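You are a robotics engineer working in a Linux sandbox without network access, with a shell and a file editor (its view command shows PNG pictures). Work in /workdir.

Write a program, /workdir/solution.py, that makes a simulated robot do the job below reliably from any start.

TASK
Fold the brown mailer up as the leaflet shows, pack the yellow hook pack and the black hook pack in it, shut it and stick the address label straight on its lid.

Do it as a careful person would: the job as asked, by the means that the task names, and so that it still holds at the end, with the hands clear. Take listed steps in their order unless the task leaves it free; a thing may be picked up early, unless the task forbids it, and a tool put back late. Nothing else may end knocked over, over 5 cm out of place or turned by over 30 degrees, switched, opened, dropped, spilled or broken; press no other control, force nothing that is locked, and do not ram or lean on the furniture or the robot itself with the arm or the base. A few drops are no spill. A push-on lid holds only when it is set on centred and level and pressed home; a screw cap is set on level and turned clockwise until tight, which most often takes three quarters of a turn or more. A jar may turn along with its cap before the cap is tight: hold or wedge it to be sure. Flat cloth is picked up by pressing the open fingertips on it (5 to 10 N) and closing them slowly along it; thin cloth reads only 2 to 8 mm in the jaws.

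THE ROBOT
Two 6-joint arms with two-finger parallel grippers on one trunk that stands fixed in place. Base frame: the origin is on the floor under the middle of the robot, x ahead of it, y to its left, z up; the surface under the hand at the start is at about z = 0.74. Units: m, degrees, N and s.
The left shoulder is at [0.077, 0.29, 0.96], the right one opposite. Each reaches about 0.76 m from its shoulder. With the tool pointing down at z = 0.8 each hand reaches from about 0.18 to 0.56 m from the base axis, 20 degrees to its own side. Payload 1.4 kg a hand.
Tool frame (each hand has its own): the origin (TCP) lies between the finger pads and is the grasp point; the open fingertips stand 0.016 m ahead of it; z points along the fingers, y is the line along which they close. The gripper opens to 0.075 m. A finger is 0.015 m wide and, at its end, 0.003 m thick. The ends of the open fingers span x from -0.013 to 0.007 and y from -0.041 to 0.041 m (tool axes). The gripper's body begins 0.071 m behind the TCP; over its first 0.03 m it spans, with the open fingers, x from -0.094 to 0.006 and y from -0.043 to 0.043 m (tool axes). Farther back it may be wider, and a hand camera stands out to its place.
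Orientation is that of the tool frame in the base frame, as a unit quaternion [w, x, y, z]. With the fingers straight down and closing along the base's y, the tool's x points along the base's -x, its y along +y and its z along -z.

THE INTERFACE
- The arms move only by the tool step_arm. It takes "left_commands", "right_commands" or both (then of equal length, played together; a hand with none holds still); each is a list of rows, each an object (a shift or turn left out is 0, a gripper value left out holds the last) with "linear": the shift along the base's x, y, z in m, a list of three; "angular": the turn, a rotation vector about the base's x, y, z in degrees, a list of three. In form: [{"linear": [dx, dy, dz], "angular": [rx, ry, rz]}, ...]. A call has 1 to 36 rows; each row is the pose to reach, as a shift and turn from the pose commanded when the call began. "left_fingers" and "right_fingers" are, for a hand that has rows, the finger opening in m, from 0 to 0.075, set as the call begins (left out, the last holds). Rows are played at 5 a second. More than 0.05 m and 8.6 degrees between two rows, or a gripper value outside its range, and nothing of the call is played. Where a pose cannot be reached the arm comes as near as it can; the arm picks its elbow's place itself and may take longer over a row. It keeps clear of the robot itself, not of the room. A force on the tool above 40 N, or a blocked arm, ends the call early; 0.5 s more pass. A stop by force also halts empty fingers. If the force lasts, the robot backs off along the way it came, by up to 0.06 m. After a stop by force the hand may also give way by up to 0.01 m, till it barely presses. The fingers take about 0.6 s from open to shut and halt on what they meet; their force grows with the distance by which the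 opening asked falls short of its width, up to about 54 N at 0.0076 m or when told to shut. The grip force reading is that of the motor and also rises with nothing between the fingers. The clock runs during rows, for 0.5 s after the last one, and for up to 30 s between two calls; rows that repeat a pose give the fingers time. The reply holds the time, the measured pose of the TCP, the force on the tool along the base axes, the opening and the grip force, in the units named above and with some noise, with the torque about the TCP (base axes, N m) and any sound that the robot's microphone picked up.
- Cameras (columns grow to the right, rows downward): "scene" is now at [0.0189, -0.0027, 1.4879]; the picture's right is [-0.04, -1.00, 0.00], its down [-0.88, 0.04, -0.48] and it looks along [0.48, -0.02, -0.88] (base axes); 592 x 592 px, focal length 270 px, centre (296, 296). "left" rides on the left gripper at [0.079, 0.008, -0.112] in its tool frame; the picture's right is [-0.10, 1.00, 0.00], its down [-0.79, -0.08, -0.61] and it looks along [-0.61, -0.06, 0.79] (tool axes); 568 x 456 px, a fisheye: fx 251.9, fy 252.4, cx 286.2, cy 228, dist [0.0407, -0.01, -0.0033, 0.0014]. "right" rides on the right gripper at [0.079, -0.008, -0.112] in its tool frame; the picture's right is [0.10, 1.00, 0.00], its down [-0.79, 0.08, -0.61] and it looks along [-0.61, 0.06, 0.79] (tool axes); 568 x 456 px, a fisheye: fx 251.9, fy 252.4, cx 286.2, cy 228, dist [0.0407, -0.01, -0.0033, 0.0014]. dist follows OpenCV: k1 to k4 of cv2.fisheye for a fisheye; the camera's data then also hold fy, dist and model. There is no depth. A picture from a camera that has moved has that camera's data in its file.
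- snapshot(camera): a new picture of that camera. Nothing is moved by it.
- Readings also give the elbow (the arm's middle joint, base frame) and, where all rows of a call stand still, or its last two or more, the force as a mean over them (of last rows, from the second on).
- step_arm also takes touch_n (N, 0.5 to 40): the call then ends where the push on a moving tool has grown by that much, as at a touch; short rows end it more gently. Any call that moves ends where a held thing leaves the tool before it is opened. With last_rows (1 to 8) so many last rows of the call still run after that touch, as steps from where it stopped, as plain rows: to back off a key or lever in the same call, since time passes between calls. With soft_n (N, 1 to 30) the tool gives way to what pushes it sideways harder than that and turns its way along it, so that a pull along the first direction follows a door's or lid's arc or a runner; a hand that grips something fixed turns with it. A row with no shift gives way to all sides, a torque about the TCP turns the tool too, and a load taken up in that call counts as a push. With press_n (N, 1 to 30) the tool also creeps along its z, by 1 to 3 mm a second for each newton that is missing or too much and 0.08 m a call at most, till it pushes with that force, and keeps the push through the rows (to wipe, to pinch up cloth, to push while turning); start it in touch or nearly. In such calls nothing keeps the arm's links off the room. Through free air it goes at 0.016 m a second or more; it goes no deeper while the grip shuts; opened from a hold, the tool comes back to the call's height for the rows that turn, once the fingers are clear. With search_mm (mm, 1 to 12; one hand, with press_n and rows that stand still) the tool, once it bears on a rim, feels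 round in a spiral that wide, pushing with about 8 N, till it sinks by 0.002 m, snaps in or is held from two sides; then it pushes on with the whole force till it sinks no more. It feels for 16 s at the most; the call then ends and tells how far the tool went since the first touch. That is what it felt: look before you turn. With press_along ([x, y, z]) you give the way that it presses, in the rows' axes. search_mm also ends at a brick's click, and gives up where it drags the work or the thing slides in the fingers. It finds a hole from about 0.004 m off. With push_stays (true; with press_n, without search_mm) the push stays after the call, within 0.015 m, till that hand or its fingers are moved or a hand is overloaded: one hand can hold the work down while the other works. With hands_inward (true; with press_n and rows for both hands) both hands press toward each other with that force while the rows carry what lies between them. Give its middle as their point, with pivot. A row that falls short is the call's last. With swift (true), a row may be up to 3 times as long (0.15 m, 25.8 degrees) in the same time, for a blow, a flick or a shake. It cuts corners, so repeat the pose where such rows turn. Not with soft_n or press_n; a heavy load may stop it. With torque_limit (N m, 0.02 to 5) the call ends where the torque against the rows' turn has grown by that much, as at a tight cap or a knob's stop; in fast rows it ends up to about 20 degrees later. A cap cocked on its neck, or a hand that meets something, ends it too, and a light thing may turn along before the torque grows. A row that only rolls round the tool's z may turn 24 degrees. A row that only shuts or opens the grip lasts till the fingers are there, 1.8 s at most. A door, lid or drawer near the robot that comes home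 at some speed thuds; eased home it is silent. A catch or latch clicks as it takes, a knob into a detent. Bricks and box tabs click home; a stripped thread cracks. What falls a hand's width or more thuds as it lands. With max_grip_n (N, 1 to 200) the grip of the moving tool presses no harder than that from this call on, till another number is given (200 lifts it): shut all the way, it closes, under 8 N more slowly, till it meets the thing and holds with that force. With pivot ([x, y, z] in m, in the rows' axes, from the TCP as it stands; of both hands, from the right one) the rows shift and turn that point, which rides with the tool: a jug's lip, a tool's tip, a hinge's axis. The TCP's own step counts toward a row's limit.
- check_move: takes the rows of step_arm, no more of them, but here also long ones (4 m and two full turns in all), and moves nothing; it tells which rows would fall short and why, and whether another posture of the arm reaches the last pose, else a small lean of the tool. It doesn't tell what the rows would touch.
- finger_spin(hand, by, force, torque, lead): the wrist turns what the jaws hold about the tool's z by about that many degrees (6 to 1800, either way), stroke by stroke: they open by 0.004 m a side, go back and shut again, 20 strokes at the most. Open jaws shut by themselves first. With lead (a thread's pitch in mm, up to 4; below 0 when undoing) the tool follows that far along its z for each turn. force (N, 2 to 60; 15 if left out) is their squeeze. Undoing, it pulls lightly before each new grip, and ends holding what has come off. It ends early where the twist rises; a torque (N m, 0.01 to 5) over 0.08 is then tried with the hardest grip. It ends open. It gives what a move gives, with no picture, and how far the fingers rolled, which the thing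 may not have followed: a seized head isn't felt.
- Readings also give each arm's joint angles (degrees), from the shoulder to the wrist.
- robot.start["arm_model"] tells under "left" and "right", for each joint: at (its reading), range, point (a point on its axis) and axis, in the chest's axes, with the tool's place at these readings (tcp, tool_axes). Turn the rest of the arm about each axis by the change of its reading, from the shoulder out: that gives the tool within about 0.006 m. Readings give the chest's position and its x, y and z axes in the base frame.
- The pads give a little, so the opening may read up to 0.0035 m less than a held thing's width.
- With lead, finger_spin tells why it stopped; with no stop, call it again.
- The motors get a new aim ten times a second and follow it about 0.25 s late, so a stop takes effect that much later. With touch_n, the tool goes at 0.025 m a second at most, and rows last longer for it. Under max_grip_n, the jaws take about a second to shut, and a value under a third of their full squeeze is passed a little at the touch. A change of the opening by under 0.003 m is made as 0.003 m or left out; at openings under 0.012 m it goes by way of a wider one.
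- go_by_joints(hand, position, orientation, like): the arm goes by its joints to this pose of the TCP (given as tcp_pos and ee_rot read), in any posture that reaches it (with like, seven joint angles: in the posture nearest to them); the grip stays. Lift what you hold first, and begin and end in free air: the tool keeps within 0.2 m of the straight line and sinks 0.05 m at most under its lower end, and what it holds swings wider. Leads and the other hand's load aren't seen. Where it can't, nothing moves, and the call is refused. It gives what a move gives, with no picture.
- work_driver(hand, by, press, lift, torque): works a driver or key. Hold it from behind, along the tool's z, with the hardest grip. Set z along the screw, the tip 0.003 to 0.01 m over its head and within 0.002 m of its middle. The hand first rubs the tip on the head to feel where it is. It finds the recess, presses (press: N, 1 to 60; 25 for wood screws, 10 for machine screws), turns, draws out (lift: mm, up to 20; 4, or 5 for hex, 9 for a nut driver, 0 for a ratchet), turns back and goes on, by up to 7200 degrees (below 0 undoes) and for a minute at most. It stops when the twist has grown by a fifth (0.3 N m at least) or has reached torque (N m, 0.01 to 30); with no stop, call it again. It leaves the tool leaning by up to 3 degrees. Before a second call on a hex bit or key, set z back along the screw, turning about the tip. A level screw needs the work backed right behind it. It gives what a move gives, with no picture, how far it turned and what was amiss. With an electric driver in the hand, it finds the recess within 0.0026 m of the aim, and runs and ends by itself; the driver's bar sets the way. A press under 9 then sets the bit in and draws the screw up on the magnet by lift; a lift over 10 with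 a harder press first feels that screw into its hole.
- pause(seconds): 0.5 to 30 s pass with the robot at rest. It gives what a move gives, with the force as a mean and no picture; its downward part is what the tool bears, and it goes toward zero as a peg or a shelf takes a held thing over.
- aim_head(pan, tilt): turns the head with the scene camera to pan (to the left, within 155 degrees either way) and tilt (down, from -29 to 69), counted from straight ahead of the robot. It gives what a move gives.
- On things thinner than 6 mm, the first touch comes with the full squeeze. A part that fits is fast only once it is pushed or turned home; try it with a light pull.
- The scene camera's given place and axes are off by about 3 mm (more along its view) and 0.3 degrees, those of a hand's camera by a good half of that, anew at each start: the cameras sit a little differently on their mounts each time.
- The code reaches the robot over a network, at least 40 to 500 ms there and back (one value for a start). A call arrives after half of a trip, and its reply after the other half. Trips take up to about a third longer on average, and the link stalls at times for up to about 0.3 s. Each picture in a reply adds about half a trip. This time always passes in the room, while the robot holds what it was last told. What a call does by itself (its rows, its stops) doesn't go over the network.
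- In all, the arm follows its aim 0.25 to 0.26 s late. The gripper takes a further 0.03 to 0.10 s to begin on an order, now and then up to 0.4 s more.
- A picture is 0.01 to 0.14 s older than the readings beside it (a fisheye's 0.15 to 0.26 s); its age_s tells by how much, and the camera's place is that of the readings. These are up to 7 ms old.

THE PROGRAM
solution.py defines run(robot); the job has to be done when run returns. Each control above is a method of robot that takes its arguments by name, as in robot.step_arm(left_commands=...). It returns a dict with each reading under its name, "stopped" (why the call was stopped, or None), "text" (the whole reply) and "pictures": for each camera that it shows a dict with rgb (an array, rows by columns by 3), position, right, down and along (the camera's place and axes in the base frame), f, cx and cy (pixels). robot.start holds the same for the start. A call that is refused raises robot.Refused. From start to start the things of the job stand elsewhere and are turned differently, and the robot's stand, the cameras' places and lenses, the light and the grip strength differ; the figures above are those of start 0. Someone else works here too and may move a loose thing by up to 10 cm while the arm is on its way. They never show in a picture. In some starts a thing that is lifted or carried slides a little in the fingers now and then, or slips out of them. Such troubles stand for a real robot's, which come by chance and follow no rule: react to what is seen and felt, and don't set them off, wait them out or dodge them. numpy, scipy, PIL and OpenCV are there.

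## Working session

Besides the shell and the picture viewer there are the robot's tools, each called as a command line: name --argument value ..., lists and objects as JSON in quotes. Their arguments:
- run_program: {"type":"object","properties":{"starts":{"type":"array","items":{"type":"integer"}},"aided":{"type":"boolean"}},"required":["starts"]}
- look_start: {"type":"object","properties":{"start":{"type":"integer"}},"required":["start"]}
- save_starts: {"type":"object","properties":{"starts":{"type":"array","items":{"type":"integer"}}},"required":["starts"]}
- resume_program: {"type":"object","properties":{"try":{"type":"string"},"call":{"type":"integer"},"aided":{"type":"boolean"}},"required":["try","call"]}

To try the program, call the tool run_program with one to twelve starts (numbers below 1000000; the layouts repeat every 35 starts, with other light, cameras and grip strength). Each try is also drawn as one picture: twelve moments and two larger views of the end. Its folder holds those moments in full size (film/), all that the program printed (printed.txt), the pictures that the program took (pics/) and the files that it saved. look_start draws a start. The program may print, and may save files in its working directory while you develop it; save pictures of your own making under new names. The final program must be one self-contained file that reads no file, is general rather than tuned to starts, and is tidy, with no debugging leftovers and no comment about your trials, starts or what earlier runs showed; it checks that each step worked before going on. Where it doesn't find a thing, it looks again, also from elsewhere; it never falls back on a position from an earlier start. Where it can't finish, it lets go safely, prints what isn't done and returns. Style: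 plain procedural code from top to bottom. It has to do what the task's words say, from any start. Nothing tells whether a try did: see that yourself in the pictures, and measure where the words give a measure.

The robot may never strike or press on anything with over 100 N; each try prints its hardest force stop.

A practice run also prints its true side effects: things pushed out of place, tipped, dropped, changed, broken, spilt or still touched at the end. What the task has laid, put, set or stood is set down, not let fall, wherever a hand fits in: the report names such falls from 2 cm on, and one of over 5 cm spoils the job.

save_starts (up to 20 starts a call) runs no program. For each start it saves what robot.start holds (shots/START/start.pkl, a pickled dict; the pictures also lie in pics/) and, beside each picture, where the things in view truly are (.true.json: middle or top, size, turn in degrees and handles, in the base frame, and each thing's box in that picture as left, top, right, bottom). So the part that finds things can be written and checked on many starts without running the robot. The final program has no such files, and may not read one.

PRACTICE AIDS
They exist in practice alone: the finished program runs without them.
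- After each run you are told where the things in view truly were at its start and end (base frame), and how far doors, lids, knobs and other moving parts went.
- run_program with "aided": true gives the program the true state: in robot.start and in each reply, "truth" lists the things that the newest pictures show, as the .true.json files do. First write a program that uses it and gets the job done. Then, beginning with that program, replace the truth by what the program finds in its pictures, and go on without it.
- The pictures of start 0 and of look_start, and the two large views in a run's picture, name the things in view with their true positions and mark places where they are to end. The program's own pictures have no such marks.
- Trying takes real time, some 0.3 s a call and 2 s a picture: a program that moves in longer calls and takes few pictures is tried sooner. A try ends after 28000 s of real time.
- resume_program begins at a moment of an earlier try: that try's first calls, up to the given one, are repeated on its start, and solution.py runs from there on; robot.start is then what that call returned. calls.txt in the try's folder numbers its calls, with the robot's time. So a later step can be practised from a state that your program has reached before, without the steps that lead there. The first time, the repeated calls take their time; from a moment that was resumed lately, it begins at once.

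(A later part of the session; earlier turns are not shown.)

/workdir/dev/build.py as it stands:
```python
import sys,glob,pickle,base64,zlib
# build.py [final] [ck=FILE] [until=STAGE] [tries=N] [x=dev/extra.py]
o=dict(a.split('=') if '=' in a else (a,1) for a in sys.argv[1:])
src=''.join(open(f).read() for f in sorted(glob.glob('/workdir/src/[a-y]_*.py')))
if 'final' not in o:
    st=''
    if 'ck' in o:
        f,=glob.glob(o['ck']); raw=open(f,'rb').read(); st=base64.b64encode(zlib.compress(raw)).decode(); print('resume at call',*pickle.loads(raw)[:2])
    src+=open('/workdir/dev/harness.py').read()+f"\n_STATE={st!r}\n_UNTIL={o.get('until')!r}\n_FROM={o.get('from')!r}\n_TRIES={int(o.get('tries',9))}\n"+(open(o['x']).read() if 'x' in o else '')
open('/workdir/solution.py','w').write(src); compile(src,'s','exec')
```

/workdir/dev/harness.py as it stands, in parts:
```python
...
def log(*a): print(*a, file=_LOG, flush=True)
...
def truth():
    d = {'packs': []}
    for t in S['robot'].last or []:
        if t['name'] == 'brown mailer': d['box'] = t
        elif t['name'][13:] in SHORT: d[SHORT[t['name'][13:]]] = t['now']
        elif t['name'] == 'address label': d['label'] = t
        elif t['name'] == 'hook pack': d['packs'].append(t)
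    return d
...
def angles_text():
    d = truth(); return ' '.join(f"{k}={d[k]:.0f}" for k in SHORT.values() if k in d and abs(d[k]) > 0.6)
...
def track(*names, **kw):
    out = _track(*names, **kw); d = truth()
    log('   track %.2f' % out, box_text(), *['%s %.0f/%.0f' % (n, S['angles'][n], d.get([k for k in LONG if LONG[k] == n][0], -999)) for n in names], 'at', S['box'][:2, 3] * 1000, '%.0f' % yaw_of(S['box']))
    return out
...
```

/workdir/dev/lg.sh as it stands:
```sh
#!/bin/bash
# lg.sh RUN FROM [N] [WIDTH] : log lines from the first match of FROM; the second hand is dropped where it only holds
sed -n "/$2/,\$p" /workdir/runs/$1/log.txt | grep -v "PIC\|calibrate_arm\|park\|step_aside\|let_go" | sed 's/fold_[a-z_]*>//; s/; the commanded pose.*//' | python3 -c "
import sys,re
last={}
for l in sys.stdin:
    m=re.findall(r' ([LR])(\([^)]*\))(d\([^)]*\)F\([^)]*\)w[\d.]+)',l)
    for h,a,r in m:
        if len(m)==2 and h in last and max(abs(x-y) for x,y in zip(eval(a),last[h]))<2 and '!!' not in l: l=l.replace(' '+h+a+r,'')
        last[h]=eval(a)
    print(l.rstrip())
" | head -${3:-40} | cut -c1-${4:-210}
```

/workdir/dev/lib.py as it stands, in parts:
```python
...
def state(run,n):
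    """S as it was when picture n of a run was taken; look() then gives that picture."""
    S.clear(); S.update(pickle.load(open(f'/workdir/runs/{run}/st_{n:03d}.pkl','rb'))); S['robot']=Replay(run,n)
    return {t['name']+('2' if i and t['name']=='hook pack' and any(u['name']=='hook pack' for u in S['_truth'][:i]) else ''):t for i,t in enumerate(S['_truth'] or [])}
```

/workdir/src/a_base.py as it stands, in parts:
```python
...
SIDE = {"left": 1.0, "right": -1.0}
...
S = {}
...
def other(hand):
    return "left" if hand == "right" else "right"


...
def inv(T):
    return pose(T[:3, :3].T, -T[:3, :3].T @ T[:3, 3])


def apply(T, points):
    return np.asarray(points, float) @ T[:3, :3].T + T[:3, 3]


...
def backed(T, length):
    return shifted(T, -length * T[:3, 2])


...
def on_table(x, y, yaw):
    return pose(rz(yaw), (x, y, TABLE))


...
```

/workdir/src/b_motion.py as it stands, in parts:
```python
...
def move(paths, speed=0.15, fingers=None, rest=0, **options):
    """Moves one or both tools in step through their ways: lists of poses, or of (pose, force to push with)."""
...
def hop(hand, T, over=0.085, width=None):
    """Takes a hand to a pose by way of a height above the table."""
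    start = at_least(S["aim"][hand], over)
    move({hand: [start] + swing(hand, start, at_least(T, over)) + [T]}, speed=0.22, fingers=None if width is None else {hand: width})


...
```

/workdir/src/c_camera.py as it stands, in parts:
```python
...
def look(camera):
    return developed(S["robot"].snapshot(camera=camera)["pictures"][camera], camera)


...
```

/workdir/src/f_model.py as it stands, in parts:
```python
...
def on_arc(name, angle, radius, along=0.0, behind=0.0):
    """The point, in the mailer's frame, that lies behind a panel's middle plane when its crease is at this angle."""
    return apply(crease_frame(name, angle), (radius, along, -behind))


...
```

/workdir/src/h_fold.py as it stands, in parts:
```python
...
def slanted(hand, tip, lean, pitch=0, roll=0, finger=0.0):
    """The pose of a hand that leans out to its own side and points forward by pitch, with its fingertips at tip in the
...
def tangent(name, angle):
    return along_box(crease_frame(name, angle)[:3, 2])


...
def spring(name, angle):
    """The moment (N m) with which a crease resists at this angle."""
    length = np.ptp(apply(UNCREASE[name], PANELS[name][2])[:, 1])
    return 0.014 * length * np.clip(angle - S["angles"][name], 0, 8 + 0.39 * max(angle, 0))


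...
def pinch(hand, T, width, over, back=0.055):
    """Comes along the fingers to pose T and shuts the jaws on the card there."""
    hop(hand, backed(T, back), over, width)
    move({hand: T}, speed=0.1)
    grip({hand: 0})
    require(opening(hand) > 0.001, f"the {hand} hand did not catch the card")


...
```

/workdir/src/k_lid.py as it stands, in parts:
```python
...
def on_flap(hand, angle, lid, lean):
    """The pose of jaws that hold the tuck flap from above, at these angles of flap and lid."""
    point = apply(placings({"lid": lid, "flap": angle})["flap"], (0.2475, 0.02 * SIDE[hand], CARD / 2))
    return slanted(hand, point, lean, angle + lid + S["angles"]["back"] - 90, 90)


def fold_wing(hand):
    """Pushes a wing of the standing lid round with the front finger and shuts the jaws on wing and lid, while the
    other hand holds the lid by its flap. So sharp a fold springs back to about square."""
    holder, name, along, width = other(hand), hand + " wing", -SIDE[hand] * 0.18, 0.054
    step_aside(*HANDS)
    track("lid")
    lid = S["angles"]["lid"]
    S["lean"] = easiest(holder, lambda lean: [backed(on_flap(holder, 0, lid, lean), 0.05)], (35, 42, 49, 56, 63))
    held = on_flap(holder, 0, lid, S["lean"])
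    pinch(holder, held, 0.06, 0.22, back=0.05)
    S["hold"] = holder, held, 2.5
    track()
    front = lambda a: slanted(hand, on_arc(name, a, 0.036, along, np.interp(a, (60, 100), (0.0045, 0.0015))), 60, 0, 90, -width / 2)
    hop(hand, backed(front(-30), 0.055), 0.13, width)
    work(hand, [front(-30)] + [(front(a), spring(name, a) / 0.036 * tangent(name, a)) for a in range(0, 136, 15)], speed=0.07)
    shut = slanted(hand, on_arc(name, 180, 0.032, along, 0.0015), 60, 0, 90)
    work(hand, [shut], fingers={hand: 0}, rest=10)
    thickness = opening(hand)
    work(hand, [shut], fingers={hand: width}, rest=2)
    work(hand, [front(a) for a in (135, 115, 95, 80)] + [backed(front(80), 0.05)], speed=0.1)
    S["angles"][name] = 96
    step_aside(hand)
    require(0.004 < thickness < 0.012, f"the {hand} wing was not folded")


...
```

View /workdir/dev/m.png

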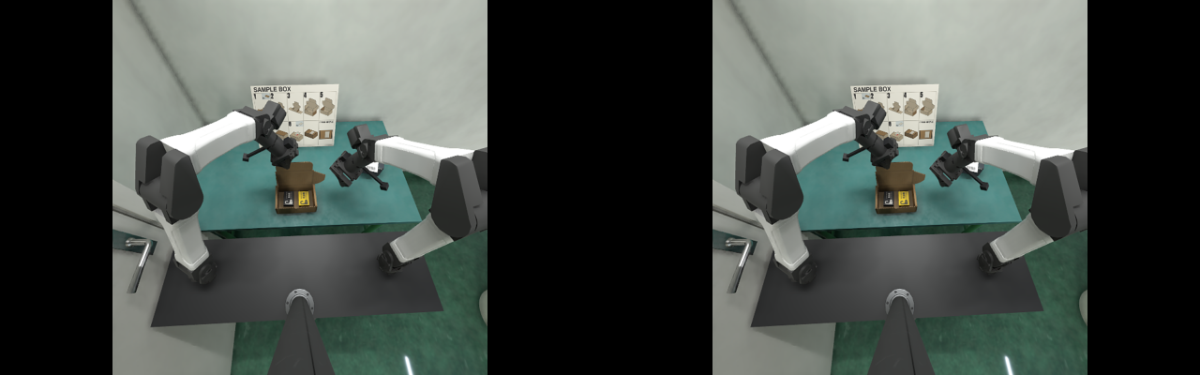

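```bash
cd /workdir; cat > dev/slow.py <<'E'
_work = work
def work(hand, steps, **o):
    for i, st in enumerate(steps): _work(hand, [st], **(o if i == len(steps) - 1 else {**o, 'rest': 0}))
E
python3 dev/build.py ck='runs/082_start0/ck_*_fold_right_wing_and_flap.pkl' tries=1 x=dev/slow.py until=shut_lid
```

```text
resume at call 226 fold_right_wing_and_flap
```

resume_program --try "082_start0" --call 226 --aided true

```text
start 0: the program ran to its end; ended at 533 s after 27 calls; force stops 0; side effects: sample box flap is still touched; picture: runs/083_start0/film.png
truly, at the start (base frame, m): brown mailer middle [0.391, 0.018, 0.741], turned -100.0 degrees; hook pack middle [0.32, 0.259, 0.749], turned -74.0 degrees; brown mailer inside top [0.395, 0.017, 0.743], turned -100.0 degrees; hook pack middle [0.467, 0.33, 0.749], turned 12.0 degrees; address label middle [0.5, -0.372, 0.815], turned -109.0 degrees; brown mailer right front ear middle [0.287, -0.075, 0.741], turned to -0.0 degrees (shut 90.0, open 0.0); brown mailer right outer wall middle [0.37, -0.099, 0.741], turned to -0.0 degrees (shut 90.0, open 0.0); brown mailer right wall top middle [0.364, -0.133, 0.741], turned to 0.0 degrees (shut 90.0, open 0.0); brown mailer right inner wall middle [0.358, -0.165, 0.741], turned to 0.0 degrees (shut 90.0, open 0.0); brown mailer front wall middle [0.306, 0.033, 0.741], turned to 0.0 degrees (shut 90.0, open 0.0); brown mailer right back ear middle [0.456, -0.106, 0.741], turned to 0.0 degrees (shut 90.0, open 0.0); brown mailer left front ear middle [0.327, 0.141, 0.741], turned to -0.0 degrees (shut 90.0, open 0.0); brown mailer back wall middle [0.477, 0.002, 0.741], turned to -0.0 degrees (shut 90.0, open 0.0); brown mailer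 left outer wall middle [0.413, 0.135, 0.741], turned to -0.0 degrees (shut 90.0, open 0.0); brown mailer left wall top middle [0.419, 0.168, 0.741], turned to 0.0 degrees (shut 90.0, open 0.0); brown mailer left inner wall middle [0.425, 0.201, 0.741], turned to 0.0 degrees (shut 90.0, open 0.0)
truly, at the end (base frame, m): brown mailer middle [0.346, 0.0, 0.743], turned -89.0 degrees; hook pack middle [0.354, -0.038, 0.753], turned -1.0 degrees; brown mailer inside top [0.35, 0.0, 0.744], turned -89.0 degrees; hook pack middle [0.357, 0.032, 0.753], turned -2.0 degrees; address label middle [0.5, -0.372, 0.815], turned -109.0 degrees; brown mailer tuck flap middle [0.408, 0.001, 0.939], turned to 1.4 degrees (shut 90.0, open 0.0); brown mailer lid middle [0.406, 0.001, 0.857], turned to -1.2 degrees (shut 90.0, open 0.0); brown mailer left lid wing middle [0.383, 0.075, 0.859], turned to 96.0 degrees (shut 90.0, open 0.0); brown mailer right lid wing middle [0.404, -0.099, 0.858], turned to 8.3 degrees (shut 90.0, open 0.0); brown mailer right wall top middle [0.349, -0.086, 0.804], turned to 93.6 degrees (shut 90.0, open 0.0); brown mailer left wall top middle [0.347, 0.085, 0.805], turned to 79.8 degrees (shut 90.0, open 0.0); brown mailer right outer wall middle [0.349, -0.089, 0.774], turned to 89.6 degrees (shut 90.0, open 0.0); brown mailer right inner wall middle [0.349, -0.082, 0.774], turned to 85.7 degrees (shut 90.0, open 0.0); brown mailer back wall middle [0.403, 0.001, 0.772], turned to 90.5 degrees (shut 90.0, open 0.0); brown mailer left inner wall middle [0.346, 0.081, 0.775], turned to 99.4 degrees (shut 90.0, open 0.0); brown mailer left outer wall middle [0.346, 0.088, 0.774], turned to 89.6 degrees (shut 90.0, open 0.0)
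truly, parts that move: brown mailer right front ear turns from 90 (shut) to 0 (open) degrees: -0 at the start, -0 to -0 on the way, -0 at the end; brown mailer right outer wall turns from 90 (shut) to 0 (open) degrees: -0 at the start, -0 to 89.6 on the way, 89.6 at the end; brown mailer right wall top turns from 90 (shut) to 0 (open) degrees: 0 at the start, 0 to 95 on the way, 93.6 at the end; brown mailer right inner wall turns from 90 (shut) to 0 (open) degrees: 0 at the start, 0 to 93.5 on the way, 85.7 at the end; brown mailer front wall turns from 90 (shut) to 0 (open) degrees: 0 at the start, 0 to 90.3 on the way, 89.4 at the end; brown mailer right back ear turns from 90 (shut) to 0 (open) degrees: 0 at the start, 0 to 0 on the way, 0 at the end; brown mailer left front ear turns from 90 (shut) to 0 (open) degrees: -0 at the start, -0 to -0 on the way, -0 at the end; brown mailer back wall turns from 90 (shut) to 0 (open) degrees: -0 at the start, -0 to 91.3 on the way, 90.5 at the end
[252] fold_right_wing_and_flap B=91 Lid=-1 T=1 lo=90 lt=80 li=99 ro=90 rt=94 ri=86 lw=96 rw=8
Failed('the right wing was not folded')
calls 253 t=533 B=91 Lid=-1 T=1 lo=90 lt=80 li=99 ro=90 rt=94 ri=86 lw=96 rw=8
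```

```bash
cd /workdir; dev/lg.sh 083_start0 "=====" 30 200
```

```text
===== fold_right_wing_and_flap t=0 B=90 lo=90 lt=80 li=99 ro=90 rt=94 ri=86 lw=96 rw=-1
   track 0.95 box-4,-4,+1 lid 1/0 at [378.4   3.1] 2
229 pinch>hop L(51,49,233)d(-2,1,-4)F(-2,1,-1)w60.0 | B=90 box-4,-4,+1
230 pinch L(52,20,192)d(-4,1,-2)F(3,-1,2)w60.0 |  box-4,-4,+1
231 pinch>grip L(52,20,192)d(-4,1,-3)F(-0,0,2)w2.0 |  box-8,-4,-0
   track 0.91 box-2,-4,-0 at [372.6   2.6] 2
233 hop R(103,-154,153)d(3,-0,1)F(2,-1,1)w54.2 |  box-2,-4,-0
234 fold_wing L(58,21,192)d(-3,-1,-1)F(3,-1,7)w2.0 R(103,-106,126)d(1,-0,-0)F(1,-1,2)w54.2 |  box-2,-4,-0
235 fold_wing R(85,-113,125)d(4,3,0)F(5,-0,-1)w53.9 | rw=6 box-2,-4,-0
236 fold_wing R(76,-113,125)d(5,4,1)F(5,-1,-0)w53.9 | Lid=3 rw=10 box-3,-2,-0
237 fold_wing R(67,-110,125)d(8,1,2)F(7,-3,-1)w53.9 | T=-3 rw=13 box-4,-2,-1
238 fold_wing R(58,-106,124)d(11,-3,2)F(6,-4,-0)w53.9 | rw=17 box-6,-2,-1
239 fold_wing R(52,-99,124)d(15,-7,3)F(8,-4,-1)w53.9 | rw=22 box-7,-1,-1
240 fold_wing R(47,-90,124)d(18,-9,3)F(6,-5,0)w53.9 |  box-9,-0,-2
241 fold_wing R(45,-79,124)d(20,-11,3)F(5,-5,1)w53.9 | T=-5 box-11,+2,-2
242 fold_wing R(46,-69,124)d(19,-12,3)F(2,-6,1)w53.9 |  box-13,+4,-2
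243 fold_wing R(49,-60,124)d(21,-6,5)F(-4,-2,1)w53.9 | rw=15 box-15,+6,-2
244 fold_wing R(54,-53,124)d(20,-3,6)F(-3,-3,-0)w53.9 | rw=13 box-15,+5,-2
245 fold_wing R(52,-45,125)d(9,-5,1)F(3,-2,0)w0.0 | Lid=-1 T=-0 rw=9 box-17,+4,-0
246 fold_wing | Lid=5 T=-10 box-18,+5,-2
247 fold_wing R(54,-53,124)d(17,-3,4)F(1,-1,0)w54.2 | rw=13 box-18,+5,-2
248 fold_wing R(47,-63,124)d(18,-1,6)F(8,2,-2)w54.2 |  box-24,+1,-2
249 fold_wing R(45,-76,124)d(17,2,8)F(7,3,-0)w54.2 | Lid=2 T=-7 box-25,+0,-2
250 fold_wing R(46,-86,124)d(14,3,8)F(1,2,-0)w54.2 |  box-26,-1,-2
251 fold_wing R(46,-130,149)d(4,-1,-0)F(2,0,-3)w54.5 | Lid=-1 T=-1 box-27,-2,-2
FAILED Failed('the right wing was not folded') B=91 Lid=-1 T=1 lo=90 lt=80 li=99 ro=90 rt=94 ri=86 lw=96 rw=8
===== end t=533 cpu=1 B=91 Lid=-1 T=1 lo=90 lt=80 li=99 ro=90 rt=94 ri=86 lw=96 rw=8
```

```bash
cd /workdir; python3 - <<'E'
p='src/k_lid.py'; s=open(p).read()
a=s.index('    front = lambda a:'); b=s.index('    shut = slanted')
s=s[:a]+'''    front = lambda a: slanted(hand, on_arc(name, a, 0.036, along, np.interp(a, (60, 100), (0.0045, 0.0015))), 60, 0, 90, -width / 2)
    for tilt, angles in ((-15, range(-30, 61, 15)), (0, range(60, 136, 15))):
        S["angles"]["lid"] = lid + tilt
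        S["hold"] = holder, on_flap(holder, 0, lid + tilt, S["lean"]), 2.5
        if tilt:
            move({holder: S["hold"][1]}, speed=0.08)
            hop(hand, backed(front(-30), 0.055), 0.13, width)
        work(hand, [(front(a), spring(name, a) / 0.036 * tangent(name, a)) for a in angles], speed=0.07)
'''+s[b:]
open(p,'w').write(s)
E
python3 dev/build.py ck='runs/082_start0/ck_*_fold_right_wing_and_flap.pkl' tries=1 x=dev/slow.py
```

```text
resume at call 226 fold_right_wing_and_flap
```

resume_program --try "082_start0" --call 226 --aided true

```text
start 0: the program ran to its end; ended at 537 s after 30 calls; force stops 0; side effects: sample box flap is still touched; picture: runs/084_start0/film.png
truly, at the start (base frame, m): brown mailer middle [0.391, 0.018, 0.741], turned -100.0 degrees; hook pack middle [0.32, 0.259, 0.749], turned -74.0 degrees; brown mailer inside top [0.395, 0.017, 0.743], turned -100.0 degrees; hook pack middle [0.467, 0.33, 0.749], turned 12.0 degrees; address label middle [0.5, -0.372, 0.815], turned -109.0 degrees; brown mailer right front ear middle [0.287, -0.075, 0.741], turned to -0.0 degrees (shut 90.0, open 0.0); brown mailer right outer wall middle [0.37, -0.099, 0.741], turned to -0.0 degrees (shut 90.0, open 0.0); brown mailer right wall top middle [0.364, -0.133, 0.741], turned to 0.0 degrees (shut 90.0, open 0.0); brown mailer right inner wall middle [0.358, -0.165, 0.741], turned to 0.0 degrees (shut 90.0, open 0.0); brown mailer front wall middle [0.306, 0.033, 0.741], turned to 0.0 degrees (shut 90.0, open 0.0); brown mailer right back ear middle [0.456, -0.106, 0.741], turned to 0.0 degrees (shut 90.0, open 0.0); brown mailer left front ear middle [0.327, 0.141, 0.741], turned to -0.0 degrees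 (shut 90.0, open 0.0); brown mailer back wall middle [0.477, 0.002, 0.741], turned to -0.0 degrees (shut 90.0, open 0.0); brown mailer left outer wall middle [0.413, 0.135, 0.741], turned to -0.0 degrees (shut 90.0, open 0.0); brown mailer left wall top middle [0.419, 0.168, 0.741], turned to 0.0 degrees (shut 90.0, open 0.0); brown mailer left inner wall middle [0.425, 0.201, 0.741], turned to 0.0 degrees (shut 90.0, open 0.0)
truly, at the end (base frame, m): brown mailer middle [0.335, 0.002, 0.743], turned -89.0 degrees; hook pack middle [0.339, -0.035, 0.753], turned -1.0 degrees; brown mailer inside top [0.339, 0.003, 0.744], turned -89.0 degrees; hook pack middle [0.344, 0.034, 0.753], turned -2.0 degrees; address label middle [0.5, -0.372, 0.815], turned -109.0 degrees; brown mailer tuck flap middle [0.399, 0.003, 0.939], turned to 1.8 degrees (shut 90.0, open 0.0); brown mailer lid middle [0.395, 0.003, 0.857], turned to -2.0 degrees (shut 90.0, open 0.0); brown mailer left lid wing middle [0.372, 0.077, 0.859], turned to 96.0 degrees (shut 90.0, open 0.0); brown mailer right lid wing middle [0.393, -0.096, 0.858], turned to 8.2 degrees (shut 90.0, open 0.0); brown mailer right wall top middle [0.337, -0.083, 0.804], turned to 93.6 degrees (shut 90.0, open 0.0); brown mailer left wall top middle [0.335, 0.088, 0.805], turned to 79.8 degrees (shut 90.0, open 0.0); brown mailer right outer wall middle [0.336, -0.086, 0.774], turned to 89.6 degrees (shut 90.0, open 0.0); brown mailer back wall middle [0.392, 0.003, 0.772], turned to 90.2 degrees (shut 90.0, open 0.0); brown mailer right inner wall middle [0.336, -0.079, 0.773], turned to 85.7 degrees (shut 90.0, open 0.0); brown mailer left inner wall middle [0.335, 0.084, 0.775], turned to 99.4 degrees (shut 90.0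, open 0.0); brown mailer left outer wall middle [0.335, 0.091, 0.774], turned to 89.6 degrees (shut 90.0, open 0.0)
truly, parts that move: brown mailer right front ear turns from 90 (shut) to 0 (open) degrees: -0 at the start, -0 to -0 on the way, -0 at the end; brown mailer right outer wall turns from 90 (shut) to 0 (open) degrees: -0 at the start, -0 to 89.6 on the way, 89.6 at the end; brown mailer right wall top turns from 90 (shut) to 0 (open) degrees: 0 at the start, 0 to 93.7 on the way, 93.6 at the end; brown mailer right inner wall turns from 90 (shut) to 0 (open) degrees: 0 at the start, 0 to 85.7 on the way, 85.7 at the end; brown mailer front wall turns from 90 (shut) to 0 (open) degrees: 0 at the start, 0 to 89.4 on the way, 89.4 at the end; brown mailer right back ear turns from 90 (shut) to 0 (open) degrees: 0 at the start, 0 to 0 on the way, 0 at the end; brown mailer left front ear turns from 90 (shut) to 0 (open) degrees: -0 at the start, -0 to -0 on the way, -0 at the end; brown mailer back wall turns from 90 (shut) to 0 (open) degrees: -0 at the start, -0 to 90.5 on the way, 90.2 at the end
[255] fold_right_wing_and_flap B=90 Lid=-2 T=2 lo=90 lt=80 li=99 ro=90 rt=94 ri=86 lw=96 rw=8
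Failed('the right wing was not folded')
calls 256 t=536 B=90 Lid=-2 T=2 lo=90 lt=80 li=99 ro=90 rt=94 ri=86 lw=96 rw=8
```

```bash
cd /workdir; dev/lg.sh 084_start0 "^232\|^233" 70 170
```

```text
   track 0.89 box-1,-4,-0 at [372.2   3.6] 2
233 fold_wing L(86,20,189)d(1,-0,3)F(-8,2,0)w2.0 | Lid=-3 T=-5 box-2,-5,-0 t5
234 hop R(118,-154,146)d(-1,-1,-0)F(-3,2,-0)w54.2 |  box-5,-2,-0 t6
235 fold_wing R(118,-106,118)d(2,-1,2)F(0,-0,2)w54.2 |  box-5,-2,-0 t6
236 fold_wing R(110,-111,120)d(0,-0,-2)F(7,-0,-1)w54.2 |  box-5,-2,-0 t6
237 fold_wing R(101,-113,122)d(4,-0,0)F(5,1,-1)w53.9 | rw=5 box-5,-2,-0 t6
238 fold_wing R(92,-113,124)d(4,1,-1)F(6,-2,-1)w53.9 | rw=10 box-6,-1,-1 t4
239 fold_wing R(83,-110,127)d(6,-1,-1)F(2,0,-2)w53.9 | Lid=-5 rw=15 box-7,-1,-1 t2
240 fold_wing R(75,-106,128)d(4,-3,-3)F(6,-3,-2)w53.9 | T=0 box-39,+3,-1 t13
241 fold_wing R(69,-99,130)d(5,-6,-3)F(8,-3,-1)w53.9 | rw=23 box-40,+5,-1 t13
242 fold_wing L(52,20,192)d(-15,7,-3)F(5,-1,5)w2.0 R(52,-99,124)d(5,-3,1)F(5,-4,1)w53.9 | Lid=-1 T=5 rw=16 box-42,+5,-1 t5
243 fold_wing R(47,-90,124)d(6,-4,2)F(7,-5,-1)w53.9 | rw=21 box-42,+5,-1 t4
244 fold_wing R(45,-79,124)d(11,-5,3)F(5,-4,-0)w53.9 | T=1 rw=17 box-41,+5,-1 t3
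245 fold_wing R(46,-69,124)d(11,-5,3)F(-1,-4,2)w53.9 | rw=13 box-40,+6,-2 t2
246 fold_wing R(49,-60,124)d(14,-2,5)F(-4,-1,-1)w53.9 | rw=11 box-41,+5,-2 t2
247 fold_wing R(54,-53,124)d(13,-2,5)F(-4,-4,1)w53.9 | rw=8 box-40,+5,-2 t2
248 fold_wing R(52,-45,125)d(5,-2,1)F(4,-0,0)w0.0 | T=4 box-41,+3,-1 t4
249 fold_wing | Lid=2 T=-6 box-41,+3,-3
250 fold_wing R(54,-53,124)d(8,-3,2)F(-3,-1,1)w54.2 | Lid=-1 T=-2 box-42,+3,-2 t1
251 fold_wing R(47,-63,124)d(11,-1,3)F(8,2,-1)w54.2 |  box-42,+2,-2
252 fold_wing R(45,-76,124)d(9,-1,3)F(0,2,-1)w54.2 | rw=12 box-42,+2,-2 t1
253 fold_wing R(46,-86,124)d(7,-0,4)F(-2,2,-1)w54.2 |  box-42,+1,-2 t1
254 fold_wing R(46,-130,149)d(0,-1,-2)F(0,1,-1)w54.5 | T=1 rw=8 box-37,+1,-2 t1
FAILED Failed('the right wing was not folded') B=90 Lid=-2 T=2 lo=90 lt=80 li=99 ro=90 rt=94 ri=86 lw=96 rw=8
===== end t=536 cpu=1 B=90 Lid=-2 T=2 lo=90 lt=80 li=99 ro=90 rt=94 ri=86 lw=96 rw=8
```

```bash
cd /workdir; python3 - <<'E'
exec(open('/workdir/dev/lib.py').read())
t=state('083_start0',228)
b=t['brown mailer']; B=on_table(b['centre'][0],b['centre'][1],b['yaw']+90)
print(t['brown mailer right lid wing'])
for k,v in t.items():
    if 'now' in v: print(k[13:],apply(inv(B),v.get('centre',v.get('middle')))*1000,v['now'])
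E
grep -l "rw=9[0-9]" runs/*/log.txt runs/*/printed.txt 2>/dev/null | head; grep -h "wing" runs/05[0-9]*/printed.txt | head -5 | cut -c1-200
```

```text
{'name': 'brown mailer right lid wing', 'centre': [0.436, -0.097, 0.858], 'handles': [[0.437, -0.119, 0.87]], 'moves': 'turns', 'axis': [0.01, 0.0, -1.0], 'pivot': [0.434, -0.075, 0.856], 'now': -1.1, 'shut_open': [90.0, 0.0]}
right lid wing [ 55.9 -99.1 118. ] -1.1
left lid wing [ 34.   75.3 118. ] 96.1
right wall top [ -0.5 -85.1  62. ] 93.7
left wall top [ 0.5 86.1 63. ] 79.8
right outer wall [ -0.6 -88.1  32. ] 89.6
left outer wall [ 0.7 89.1 32. ] 89.6
right inner wall [ -0.2 -81.1  32. ] 85.7
left inner wall [ 1.3 82.  34. ] 99.4
lid [ 56.1   0.1 117. ] 0.4
tuck flap [ 55.1   0.1 199. ] -0.3
front wall [-57.   1.  32.] 89.4
runs/057_start0/printed.txt
runs/058_start0/printed.txt
runs/061_start0/printed.txt
[232] left wing: F=90 B=90 Lid=-1 T=27 lo=90 lt=89 li=90 rt=93 ri=86 lw=96 | box [0.361, 0.009, 0.741] -10.0 t0
[241] right wing: B=90 Lid=-2 T=1 lo=90 lt=89 li=90 ro=90 rt=93 ri=86 lw=96 rw=96 | box [0.347, 0.014, 0.743] -11.0 t1
```

```bash
cd /workdir; for r in 057 058 061; do echo $r; grep -n "wing\|flap" runs/${r}_start0/printed.txt | cut -c1-170 | head -8; done; python3 - <<'E'
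s=open('/workdir/runs/061_start0/solution.py').read()
import re
i=s.rfind('def fold_wing'); print(s[i:i+2200])
E
```

```text
057
9:[232] left wing: F=90 B=90 Lid=-1 T=27 lo=90 lt=89 li=90 rt=93 ri=86 lw=96 | box [0.361, 0.009, 0.741] -10.0 t0
16:[241] right wing: B=90 Lid=-2 T=1 lo=90 lt=89 li=90 ro=90 rt=93 ri=86 lw=96 rw=96 | box [0.347, 0.014, 0.743] -11.0 t1
17:[244] flap: B=90 Lid=1 T=44 lo=90 lt=89 li=90 ro=90 rt=93 ri=86 lw=96 rw=96 | box [0.351, 0.012, 0.741] -12.0 t0
058
061
```

```bash
cd /workdir; cat runs/057_start0/printed.txt | cut -c1-190 | head -18; tail -62 runs/057_start0/solution.py | cut -c1-200 | head -45
```

```text
[222] at: B=91 Lid=1 T=95 lo=90 lt=89 li=90 ro=90 rt=93 ri=86 lw=8 
  r tip [ 27.7 -18.2 184.7] aim [ 32.3 -20.  179.1] F [-0.4 -0.6  0.8] w 2.0 rot [-0.2 -0.3 -0.6]
[223] pinch: B=91 Lid=-1 T=70 lo=90 lt=89 li=90 ro=90 rt=93 ri=86 lw=8 | box [0.366, 0.01, 0.744] -11.0 t2
[224] straight: B=90 Lid=-3 T=10 lo=90 lt=89 li=90 ro=90 rt=93 ri=86 lw=8 | box [0.361, 0.01, 0.743] -11.0 t1
  l tip [ 35.6  52.9 126.8] aim [ 32.1  52.6 126.1] F [-7.2  2.4  1.5] w 53.9 rot [ 0.5 -1.  -0.5]
[226] 135: F=90 B=90 Lid=-4 T=4 lo=90 lt=89 li=90 rt=93 ri=86 lw=139 | box [0.359, 0.009, 0.742] -9.0 t0
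  l tip [ 58.7  48.6 128.1] aim [ 57.1  45.  125. ] F [3.8 2.3 1.6] w 5.5 rot [ 0.  -0.6  0. ]
[227] shut: F=90 B=90 Lid=4 T=-1 lo=90 lt=89 li=90 rt=93 ri=86 lw=172 | box [0.362, 0.009, 0.745] -10.0 t3
[232] left wing: F=90 B=90 Lid=-1 T=27 lo=90 lt=89 li=90 rt=93 ri=86 lw=96 | box [0.361, 0.009, 0.741] -10.0 t0
  l tip [ 58.6  18.6 192.6] aim [ 59.7  20.  192.5] F [-1.8  1.2  1.3] w 2.0 rot [-0.1 -0.6 -0.3]
[236] held: F=90 B=90 Lid=-2 T=3 lo=90 lt=89 li=90 rt=93 ri=86 lw=96 | box [0.35, 0.012, 0.743] -11.0 t2
  r tip [ 28.8 -52.  119.7] aim [ 31.5 -52.6 125.7] F [-4.  -3.7  0.7] w 54.2 rot [-1.1 -0.8  0.6]
[238] 135: F=90 B=90 Lid=-3 T=2 lt=89 li=90 ro=90 rt=93 ri=86 lw=96 rw=142 | box [0.345, 0.014, 0.742] -11.0 t1
  r tip [ 53.2 -47.6 121.3] aim [ 56.5 -45.  125. ] F [-1.3 -5.   2.5] w 6.7 rot [-0.9 -0.1  0.4]
[239] shut: F=90 B=90 Lid=3 T=-3 lt=89 li=90 ro=90 rt=93 ri=86 lw=96 rw=172 | box [0.348, 0.014, 0.744] -12.0 t2
[241] right wing: B=90 Lid=-2 T=1 lo=90 lt=89 li=90 ro=90 rt=93 ri=86 lw=96 rw=96 | box [0.347, 0.014, 0.743] -11.0 t1
[244] flap: B=90 Lid=1 T=44 lo=90 lt=89 li=90 ro=90 rt=93 ri=86 lw=96 rw=96 | box [0.351, 0.012, 0.741] -12.0 t0
[246] parked: F=90 Lid=1 T=44 lo=90 lt=89 li=90 ro=90 rt=93 ri=86 lw=96 rw=96 
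        if t['name'] == 'brown mailer': d['box'] = t
        elif t['name'][13:] in SHORT: d[SHORT[t['name'][13:]]] = t['now']
        elif t['name'] == 'address label': d['label'] = t
    return d
def tell(tag=''):
    d = truth(); b = d.get('box')
    s = ' '.join(f"{k}={d[k]:.0f}" for k in SHORT.values() if k in d and abs(d[k]) > 0.6)
    print(f"[{S['robot'].n}] {tag}:", s, moved(b))
def where(h, pt=None):
    pt = S.get('pt', TIP) if pt is None else pt
    B = S['box']; T = inv(B) @ tool(h); A = inv(B) @ S['aim'][h]
    print(' ', h[0], 'tip', apply(T, pt) * 1000, 'aim', apply(A, pt) * 1000, 'F', B[:3, :3].T @ S['reply'][h + '_ft_force'], 'w %.1f' % (opening(h) * 1000), 'rot', rotvec(T[:3,:3]@A[:3,:3].T))
def checkpoint(name):
    d = {k: v for k, v in S.items() if k != 'robot'}
    d['reply'] = {k: v for k, v in d['reply'].items() if k != 'pictures'}
    _pk.dump((S['robot'].n, d), open(f'ck_{name}.pkl', 'wb')); print('CHECKPOINT', name, S['robot'].n)
def dev_begin(robot):
    if _STATE:
        n, d = _pk.loads(_zl.decompress(_b64.b64decode(_STATE))); S['push']={h:np.zeros(3) for h in HANDS}; S.update(d); S['robot'] = _Count(robot, n); return True
    begin(_Count(robot, 0)); return False
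def keep(name, obj): _pk.dump(obj, open(name + '.pkl', 'wb'))
def moved(b):
    if not b: return ''
    s = '| box %s %s t%s' % (b['centre'], b['yaw'] + 90, b['tilt'])
    if s == S.get('_moved'): return ''
    S['_moved'] = s; return s

LONG={'F':'front','B':'back','Lid':'lid','T':'flap',**{a[0]+k:f'{a} {n}' for a in HANDS for k,n in dict(fe='front ear',be='back ear',o='outer',t='top',i='inner',w='wing').items()}}
def check(*a,**k): pass
def sync(tag='',**dry):
    if globals().get('DRY'): S['angles'].update({LONG[k]:v for k,v in dry.items()}); return
    d=truth(); b=d.get('box'); tell(tag)
    S['angles'].update({LONG[k]:v for k,v in dry.items()})
    S['angles'].update({n:d[k] for k,n in LONG.items() if k in d})
    if b:
        T=on_table(b['centre'][0],b['centre'][1],b['yaw']+90)
        if '_off' not in S: S['_off']=S['box'][:3,3]-T[:3,3]
        S['box']=shifted(T,S['_off'])

def brief(hand,name):
    p=apply(inv(S['box']@crease_frame(name))@tool(hand),S['pt'])*1000; F=(S['box']@crease_frame(name))[:3,:3].T@S['reply'][hand+'_ft_force']; k=[k for k,n in LONG.items() if n==name][0]
    print(f'({p[0]:.1f},{p[2]+1.5:.1f}|{F[0]:.0f},{F[2]:.0f}|{truth().get(k,-99):.1f})',end=' ')

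_STATE='eJytegk8VOv/PxElRS4ldTXtKtyxL6XnRIwSUVFZYjCM7jAaI0u6tGgzrablq5QWRbe02aI8Y2nRKoUUsmadaBOFfmeZmUjF/fufV685p/N8zvN5vz/r8TwnQvJQzVwx/LAq28RV40j6BwbQufgVg+bF5nLG+QX6+odounowWTRN30AG24fKYlFDuBxZVxbN
def run(robot):
```

```bash
cd /workdir; python3 - <<'E'
p='src/k_lid.py'; s=open(p).read()
a=s.index('    for tilt, angles in'); b=s.index('    shut = slanted')
s=s[:a]+'''    hop(hand, backed(front(-30), 0.055), 0.13, width)
    work(hand, [front(-30)] + [(front(a), spring(name, a) / 0.036 * tangent(name, a)) for a in range(0, 136, 15)], speed=0.07)
'''+s[b:]
open(p,'w').write(s)
E
cat > dev/x21.py <<'E'
_work = work
def work(hand, steps, **o):
    _work(hand, steps[:1], **o); look('right')
    _work(hand, steps[1:6], **o); look('right'); look('left'); look('scene'); log(S['reply']['text']); raise _Stop
E
python3 dev/build.py ck='runs/082_start0/ck_*_fold_right_wing_and_flap.pkl' tries=1 x=dev/x21.py
```

```text
resume at call 226 fold_right_wing_and_flap
```

resume_program --try "082_start0" --call 226 --aided true

```text
start 0: the program ran to its end; ended at 514 s after 13 calls; force stops 0; side effects: sample box flap is still touched; sample box right dust is still touched; picture: runs/085_start0/film.png
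truly, at the start (base frame, m): brown mailer middle [0.391, 0.018, 0.741], turned -100.0 degrees; hook pack middle [0.32, 0.259, 0.749], turned -74.0 degrees; brown mailer inside top [0.395, 0.017, 0.743], turned -100.0 degrees; hook pack middle [0.467, 0.33, 0.749], turned 12.0 degrees; address label middle [0.5, -0.372, 0.815], turned -109.0 degrees; brown mailer right front ear middle [0.287, -0.075, 0.741], turned to -0.0 degrees (shut 90.0, open 0.0); brown mailer right outer wall middle [0.37, -0.099, 0.741], turned to -0.0 degrees (shut 90.0, open 0.0); brown mailer right wall top middle [0.364, -0.133, 0.741], turned to 0.0 degrees (shut 90.0, open 0.0); brown mailer right inner wall middle [0.358, -0.165, 0.741], turned to 0.0 degrees (shut 90.0, open 0.0); brown mailer front wall middle [0.306, 0.033, 0.741], turned to 0.0 degrees (shut 90.0, open 0.0); brown mailer right back ear middle [0.456, -0.106, 0.741], turned to 0.0 degrees (shut 90.0, open 0.0); brown mailer left front ear middle [0.327, 0.141, 0.741], turned to -0.0 degrees (shut 90.0, open 0.0); brown mailer back wall middle [0.477, 0.002, 0.741], turned to -0.0 degrees (shut 90.0, open 0.0); brown mailer left outer wall middle [0.413, 0.135, 0.741], turned to -0.0 degrees (shut 90.0, open 0.0); brown mailer left wall top middle [0.419, 0.168, 0.741], turned to 0.0 degrees (shut 90.0, open 0.0); brown mailer left inner wall middle [0.425, 0.201, 0.741], turned to 0.0 degrees (shut 90.0, open 0.0)
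truly, at the end (base frame, m): brown mailer middle [0.364, 0.0, 0.741], turned -89.0 degrees; hook pack middle [0.369, -0.037, 0.752], turned -1.0 degrees; brown mailer inside top [0.368, 0.0, 0.743], turned -89.0 degrees; hook pack middle [0.373, 0.032, 0.752], turned -2.0 degrees; address label middle [0.5, -0.372, 0.815], turned -109.0 degrees; brown mailer tuck flap middle [0.415, 0.001, 0.939], turned to -2.6 degrees (shut 90.0, open 0.0); brown mailer right lid wing middle [0.41, -0.097, 0.858], turned to 24.0 degrees (shut 90.0, open 0.0); brown mailer lid middle [0.418, 0.001, 0.857], turned to 2.0 degrees (shut 90.0, open 0.0); brown mailer left lid wing middle [0.394, 0.075, 0.857], turned to 96.1 degrees (shut 90.0, open 0.0); brown mailer right wall top middle [0.366, -0.085, 0.802], turned to 93.7 degrees (shut 90.0, open 0.0); brown mailer right outer wall middle [0.366, -0.089, 0.772], turned to 89.6 degrees (shut 90.0, open 0.0); brown mailer right inner wall middle [0.366, -0.082, 0.772], turned to 85.7 degrees (shut 90.0, open 0.0); brown mailer left wall top middle [0.363, 0.085, 0.803], turned to 79.8 degrees (shut 90.0, open 0.0); brown mailer back wall middle [0.42, 0.001, 0.772], turned to 90.5 degrees (shut 90.0, open 0.0); brown mailer left inner wall middle [0.363, 0.081, 0.774], turned to 99.4 degrees (shut 90.0, open 0.0); brown mailer left outer wall middle [0.362, 0.088, 0.772], turned to 89.6 degrees (shut 90.0, open 0.0)
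truly, parts that move: brown mailer right front ear turns from 90 (shut) to 0 (open) degrees: -0 at the start, -0 to -0 on the way, -0 at the end; brown mailer right outer wall turns from 90 (shut) to 0 (open) degrees: -0 at the start, -0 to 89.6 on the way, 89.6 at the end; brown mailer right wall top turns from 90 (shut) to 0 (open) degrees: 0 at the start, 0 to 93.7 on the way, 93.7 at the end; brown mailer right inner wall turns from 90 (shut) to 0 (open) degrees: 0 at the start, 0 to 85.7 on the way, 85.7 at the end; brown mailer front wall turns from 90 (shut) to 0 (open) degrees: 0 at the start, 0 to 89.4 on the way, 89.4 at the end; brown mailer right back ear turns from 90 (shut) to 0 (open) degrees: 0 at the start, 0 to 0 on the way, 0 at the end; brown mailer left front ear turns from 90 (shut) to 0 (open) degrees: -0 at the start, -0 to -0 on the way, -0 at the end; brown mailer back wall turns from 90 (shut) to 0 (open) degrees: -0 at the start, -0 to 90.5 on the way, 90.5 at the end
calls 239 t=513 B=90 Lid=2 T=-3 lo=90 lt=80 li=99 ro=90 rt=94 ri=86 lw=96 rw=24
```

```bash
cd /workdir; python3 - <<'E'
import cv2,glob,numpy as np
f=sorted(glob.glob('runs/085_start0/pics/*.png'),key=lambda f:int(f.split('/')[-1].split('_')[0]))[-4:]; print(f)
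g=lambda i:(255*(i/255)**0.6).astype(np.uint8)
im=[g(cv2.imread(x)) for x in f]; im[3]=cv2.resize(im[3][200:400,200:450],(568,456))
cv2.imwrite('dev/m.png',np.vstack([np.hstack(im[:2]),np.hstack(im[2:])]))
E
dev/lg.sh 085_start0 "^233" 6
```

```text
['runs/085_start0/pics/281_right.png', 'runs/085_start0/pics/283_right.png', 'runs/085_start0/pics/284_left.png', 'runs/085_start0/pics/285_scene.png']
233 hop R(103,-154,153)d(1,-0,-1)F(-5,2,-0)w54.2 |  box-2,-3,-0
234 fold_wing L(58,21,192)d(-5,0,-5)F(-1,1,3)w2.0 R(103,-106,126)d(1,0,0)F(-0,-1,2)w54.2 |  box-4,-2,-0
236 fold_wing R(52,-99,124)d(14,-8,2)F(4,-4,-0)w53.9 | T=-3 rw=24 box-8,-2,-1
time: 513.1
left_tcp_pos: [0.4126, 0.0165, 0.9588]
left_ee_rot: [0.272, 0.678, 0.659, -0.18]
```

View /workdir/dev/m.png

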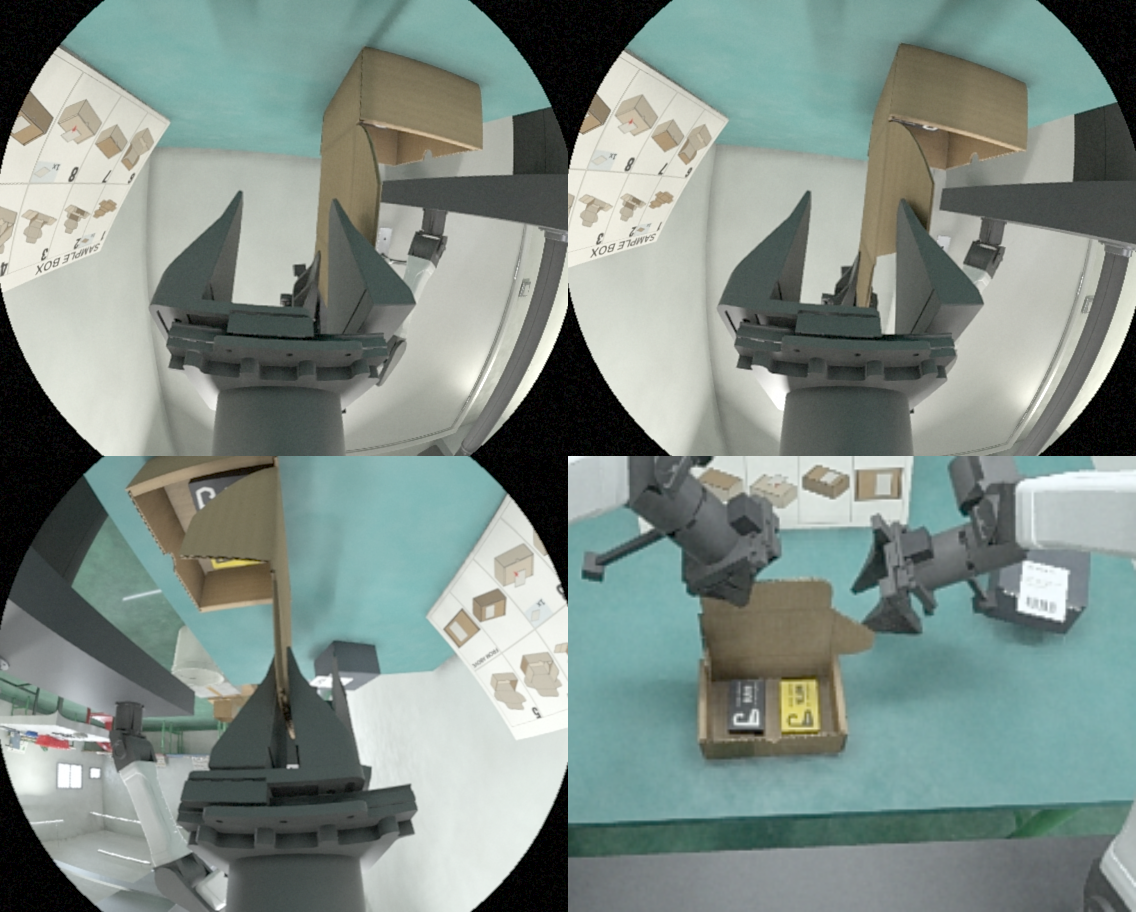

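```bash
cd /workdir; cat > dev/x21.py <<'E'
def fold_wing(hand):
    holder, name, along, width = other(hand), hand + " wing", -SIDE[hand] * 0.18, 0.054
    S["lean"] = 35
    held = on_flap(holder, 0, 0, 35); pinch(holder, held, 0.06, 0.22, back=0.05); track()
    front = lambda a: slanted(hand, on_arc(name, a, 0.036, along, 0.0045), 60, 0, 90, -width / 2)
    hop(hand, backed(front(-40), 0.055), 0.13, width)
    for tilt in (-8, -20, 12):
        S["angles"]["lid"] = tilt; T = on_flap(holder, 0, tilt, 35)
        S["hold"] = holder, T, 7
        work(hand, [backed(front(-40), 0.055)], speed=0.07); track()
        T = on_flap(holder, 0, tilt, 35); S["hold"] = holder, T, 7
        work(hand, [front(-30)] + [(front(a), spring(name, a) / 0.036 * tangent(name, a)) for a in range(0, 51, 10)], speed=0.07)
        log('RES', tilt, angles_text())
        if truth().get('rw', 0) > 38: break
        work(hand, [front(0), front(-30), backed(front(-40), 0.055)], speed=0.07)
    raise _Stop
E
python3 dev/build.py ck='runs/082_start0/ck_*_fold_right_wing_and_flap.pkl' tries=1 x=dev/x21.py
```

```text
resume at call 226 fold_right_wing_and_flap
```

resume_program --try "082_start0" --call 226 --aided true

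```text
start 0: the program ran to its end; ended at 527 s after 17 calls; force stops 0; side effects: sample box flap is still touched; picture: runs/086_start0/film.png
truly, at the start (base frame, m): brown mailer middle [0.391, 0.018, 0.741], turned -100.0 degrees; hook pack middle [0.32, 0.259, 0.749], turned -74.0 degrees; brown mailer inside top [0.395, 0.017, 0.743], turned -100.0 degrees; hook pack middle [0.467, 0.33, 0.749], turned 12.0 degrees; address label middle [0.5, -0.372, 0.815], turned -109.0 degrees; brown mailer right front ear middle [0.287, -0.075, 0.741], turned to -0.0 degrees (shut 90.0, open 0.0); brown mailer right outer wall middle [0.37, -0.099, 0.741], turned to -0.0 degrees (shut 90.0, open 0.0); brown mailer right wall top middle [0.364, -0.133, 0.741], turned to 0.0 degrees (shut 90.0, open 0.0); brown mailer right inner wall middle [0.358, -0.165, 0.741], turned to 0.0 degrees (shut 90.0, open 0.0); brown mailer front wall middle [0.306, 0.033, 0.741], turned to 0.0 degrees (shut 90.0, open 0.0); brown mailer right back ear middle [0.456, -0.106, 0.741], turned to 0.0 degrees (shut 90.0, open 0.0); brown mailer left front ear middle [0.327, 0.141, 0.741], turned to -0.0 degrees (shut 90.0, open 0.0); brown mailer back wall middle [0.477, 0.002, 0.741], turned to -0.0 degrees (shut 90.0, open 0.0); brown mailer left outer wall middle [0.413, 0.135, 0.741], turned to -0.0 degrees (shut 90.0, open 0.0); brown mailer left wall top middle [0.419, 0.168, 0.741], turned to 0.0 degrees (shut 90.0, open 0.0); brown mailer left inner wall middle [0.425, 0.201, 0.741], turned to 0.0 degrees (shut 90.0, open 0.0)
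truly, at the end (base frame, m): brown mailer middle [0.352, 0.015, 0.742], turned -88.0 degrees; hook pack middle [0.371, -0.022, 0.752], turned 2.0 degrees; brown mailer inside top [0.356, 0.015, 0.744], turned -88.0 degrees; hook pack middle [0.368, 0.047, 0.753], turned 1.0 degrees; address label middle [0.5, -0.372, 0.815], turned -109.0 degrees; brown mailer tuck flap middle [0.371, 0.014, 0.935], turned to -4.7 degrees (shut 90.0, open 0.0); brown mailer lid middle [0.392, 0.016, 0.856], turned to 14.9 degrees (shut 90.0, open 0.0); brown mailer left lid wing middle [0.367, 0.089, 0.851], turned to 96.0 degrees (shut 90.0, open 0.0); brown mailer right lid wing middle [0.392, -0.084, 0.855], turned to 8.4 degrees (shut 90.0, open 0.0); brown mailer left wall top middle [0.349, 0.1, 0.804], turned to 79.8 degrees (shut 90.0, open 0.0); brown mailer right wall top middle [0.355, -0.071, 0.802], turned to 93.7 degrees (shut 90.0, open 0.0); brown mailer left inner wall middle [0.349, 0.096, 0.775], turned to 99.4 degrees (shut 90.0, open 0.0); brown mailer back wall middle [0.407, 0.017, 0.773], turned to 91.3 degrees (shut 90.0, open 0.0); brown mailer left outer wall middle [0.349, 0.103, 0.774], turned to 89.6 degrees (shut 90.0, open 0.0); brown mailer right outer wall middle [0.355, -0.074, 0.772], turned to 89.6 degrees (shut 90.0, open 0.0); brown mailer left front ear middle [0.317, 0.099, 0.772], turned to 89.5 degrees (shut 90.0, open 0.0)
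truly, parts that move: brown mailer right front ear turns from 90 (shut) to 0 (open) degrees: -0 at the start, -0 to -0 on the way, -0 at the end; brown mailer right outer wall turns from 90 (shut) to 0 (open) degrees: -0 at the start, -0 to 89.6 on the way, 89.6 at the end; brown mailer right wall top turns from 90 (shut) to 0 (open) degrees: 0 at the start, 0 to 93.7 on the way, 93.7 at the end; brown mailer right inner wall turns from 90 (shut) to 0 (open) degrees: 0 at the start, 0 to 85.7 on the way, 85.7 at the end; brown mailer front wall turns from 90 (shut) to 0 (open) degrees: 0 at the start, 0 to 89.4 on the way, 89.4 at the end; brown mailer right back ear turns from 90 (shut) to 0 (open) degrees: 0 at the start, 0 to 0 on the way, 0 at the end; brown mailer left front ear turns from 90 (shut) to 0 (open) degrees: -0 at the start, -0 to 89.5 on the way, 89.5 at the end; brown mailer back wall turns from 90 (shut) to 0 (open) degrees: -0 at the start, -0 to 91.3 on the way, 91.3 at the end
calls 243 t=527 B=91 Lid=15 T=-5 lo=90 lt=80 li=99 ro=90 rt=94 ri=86 lw=96 rw=8
```

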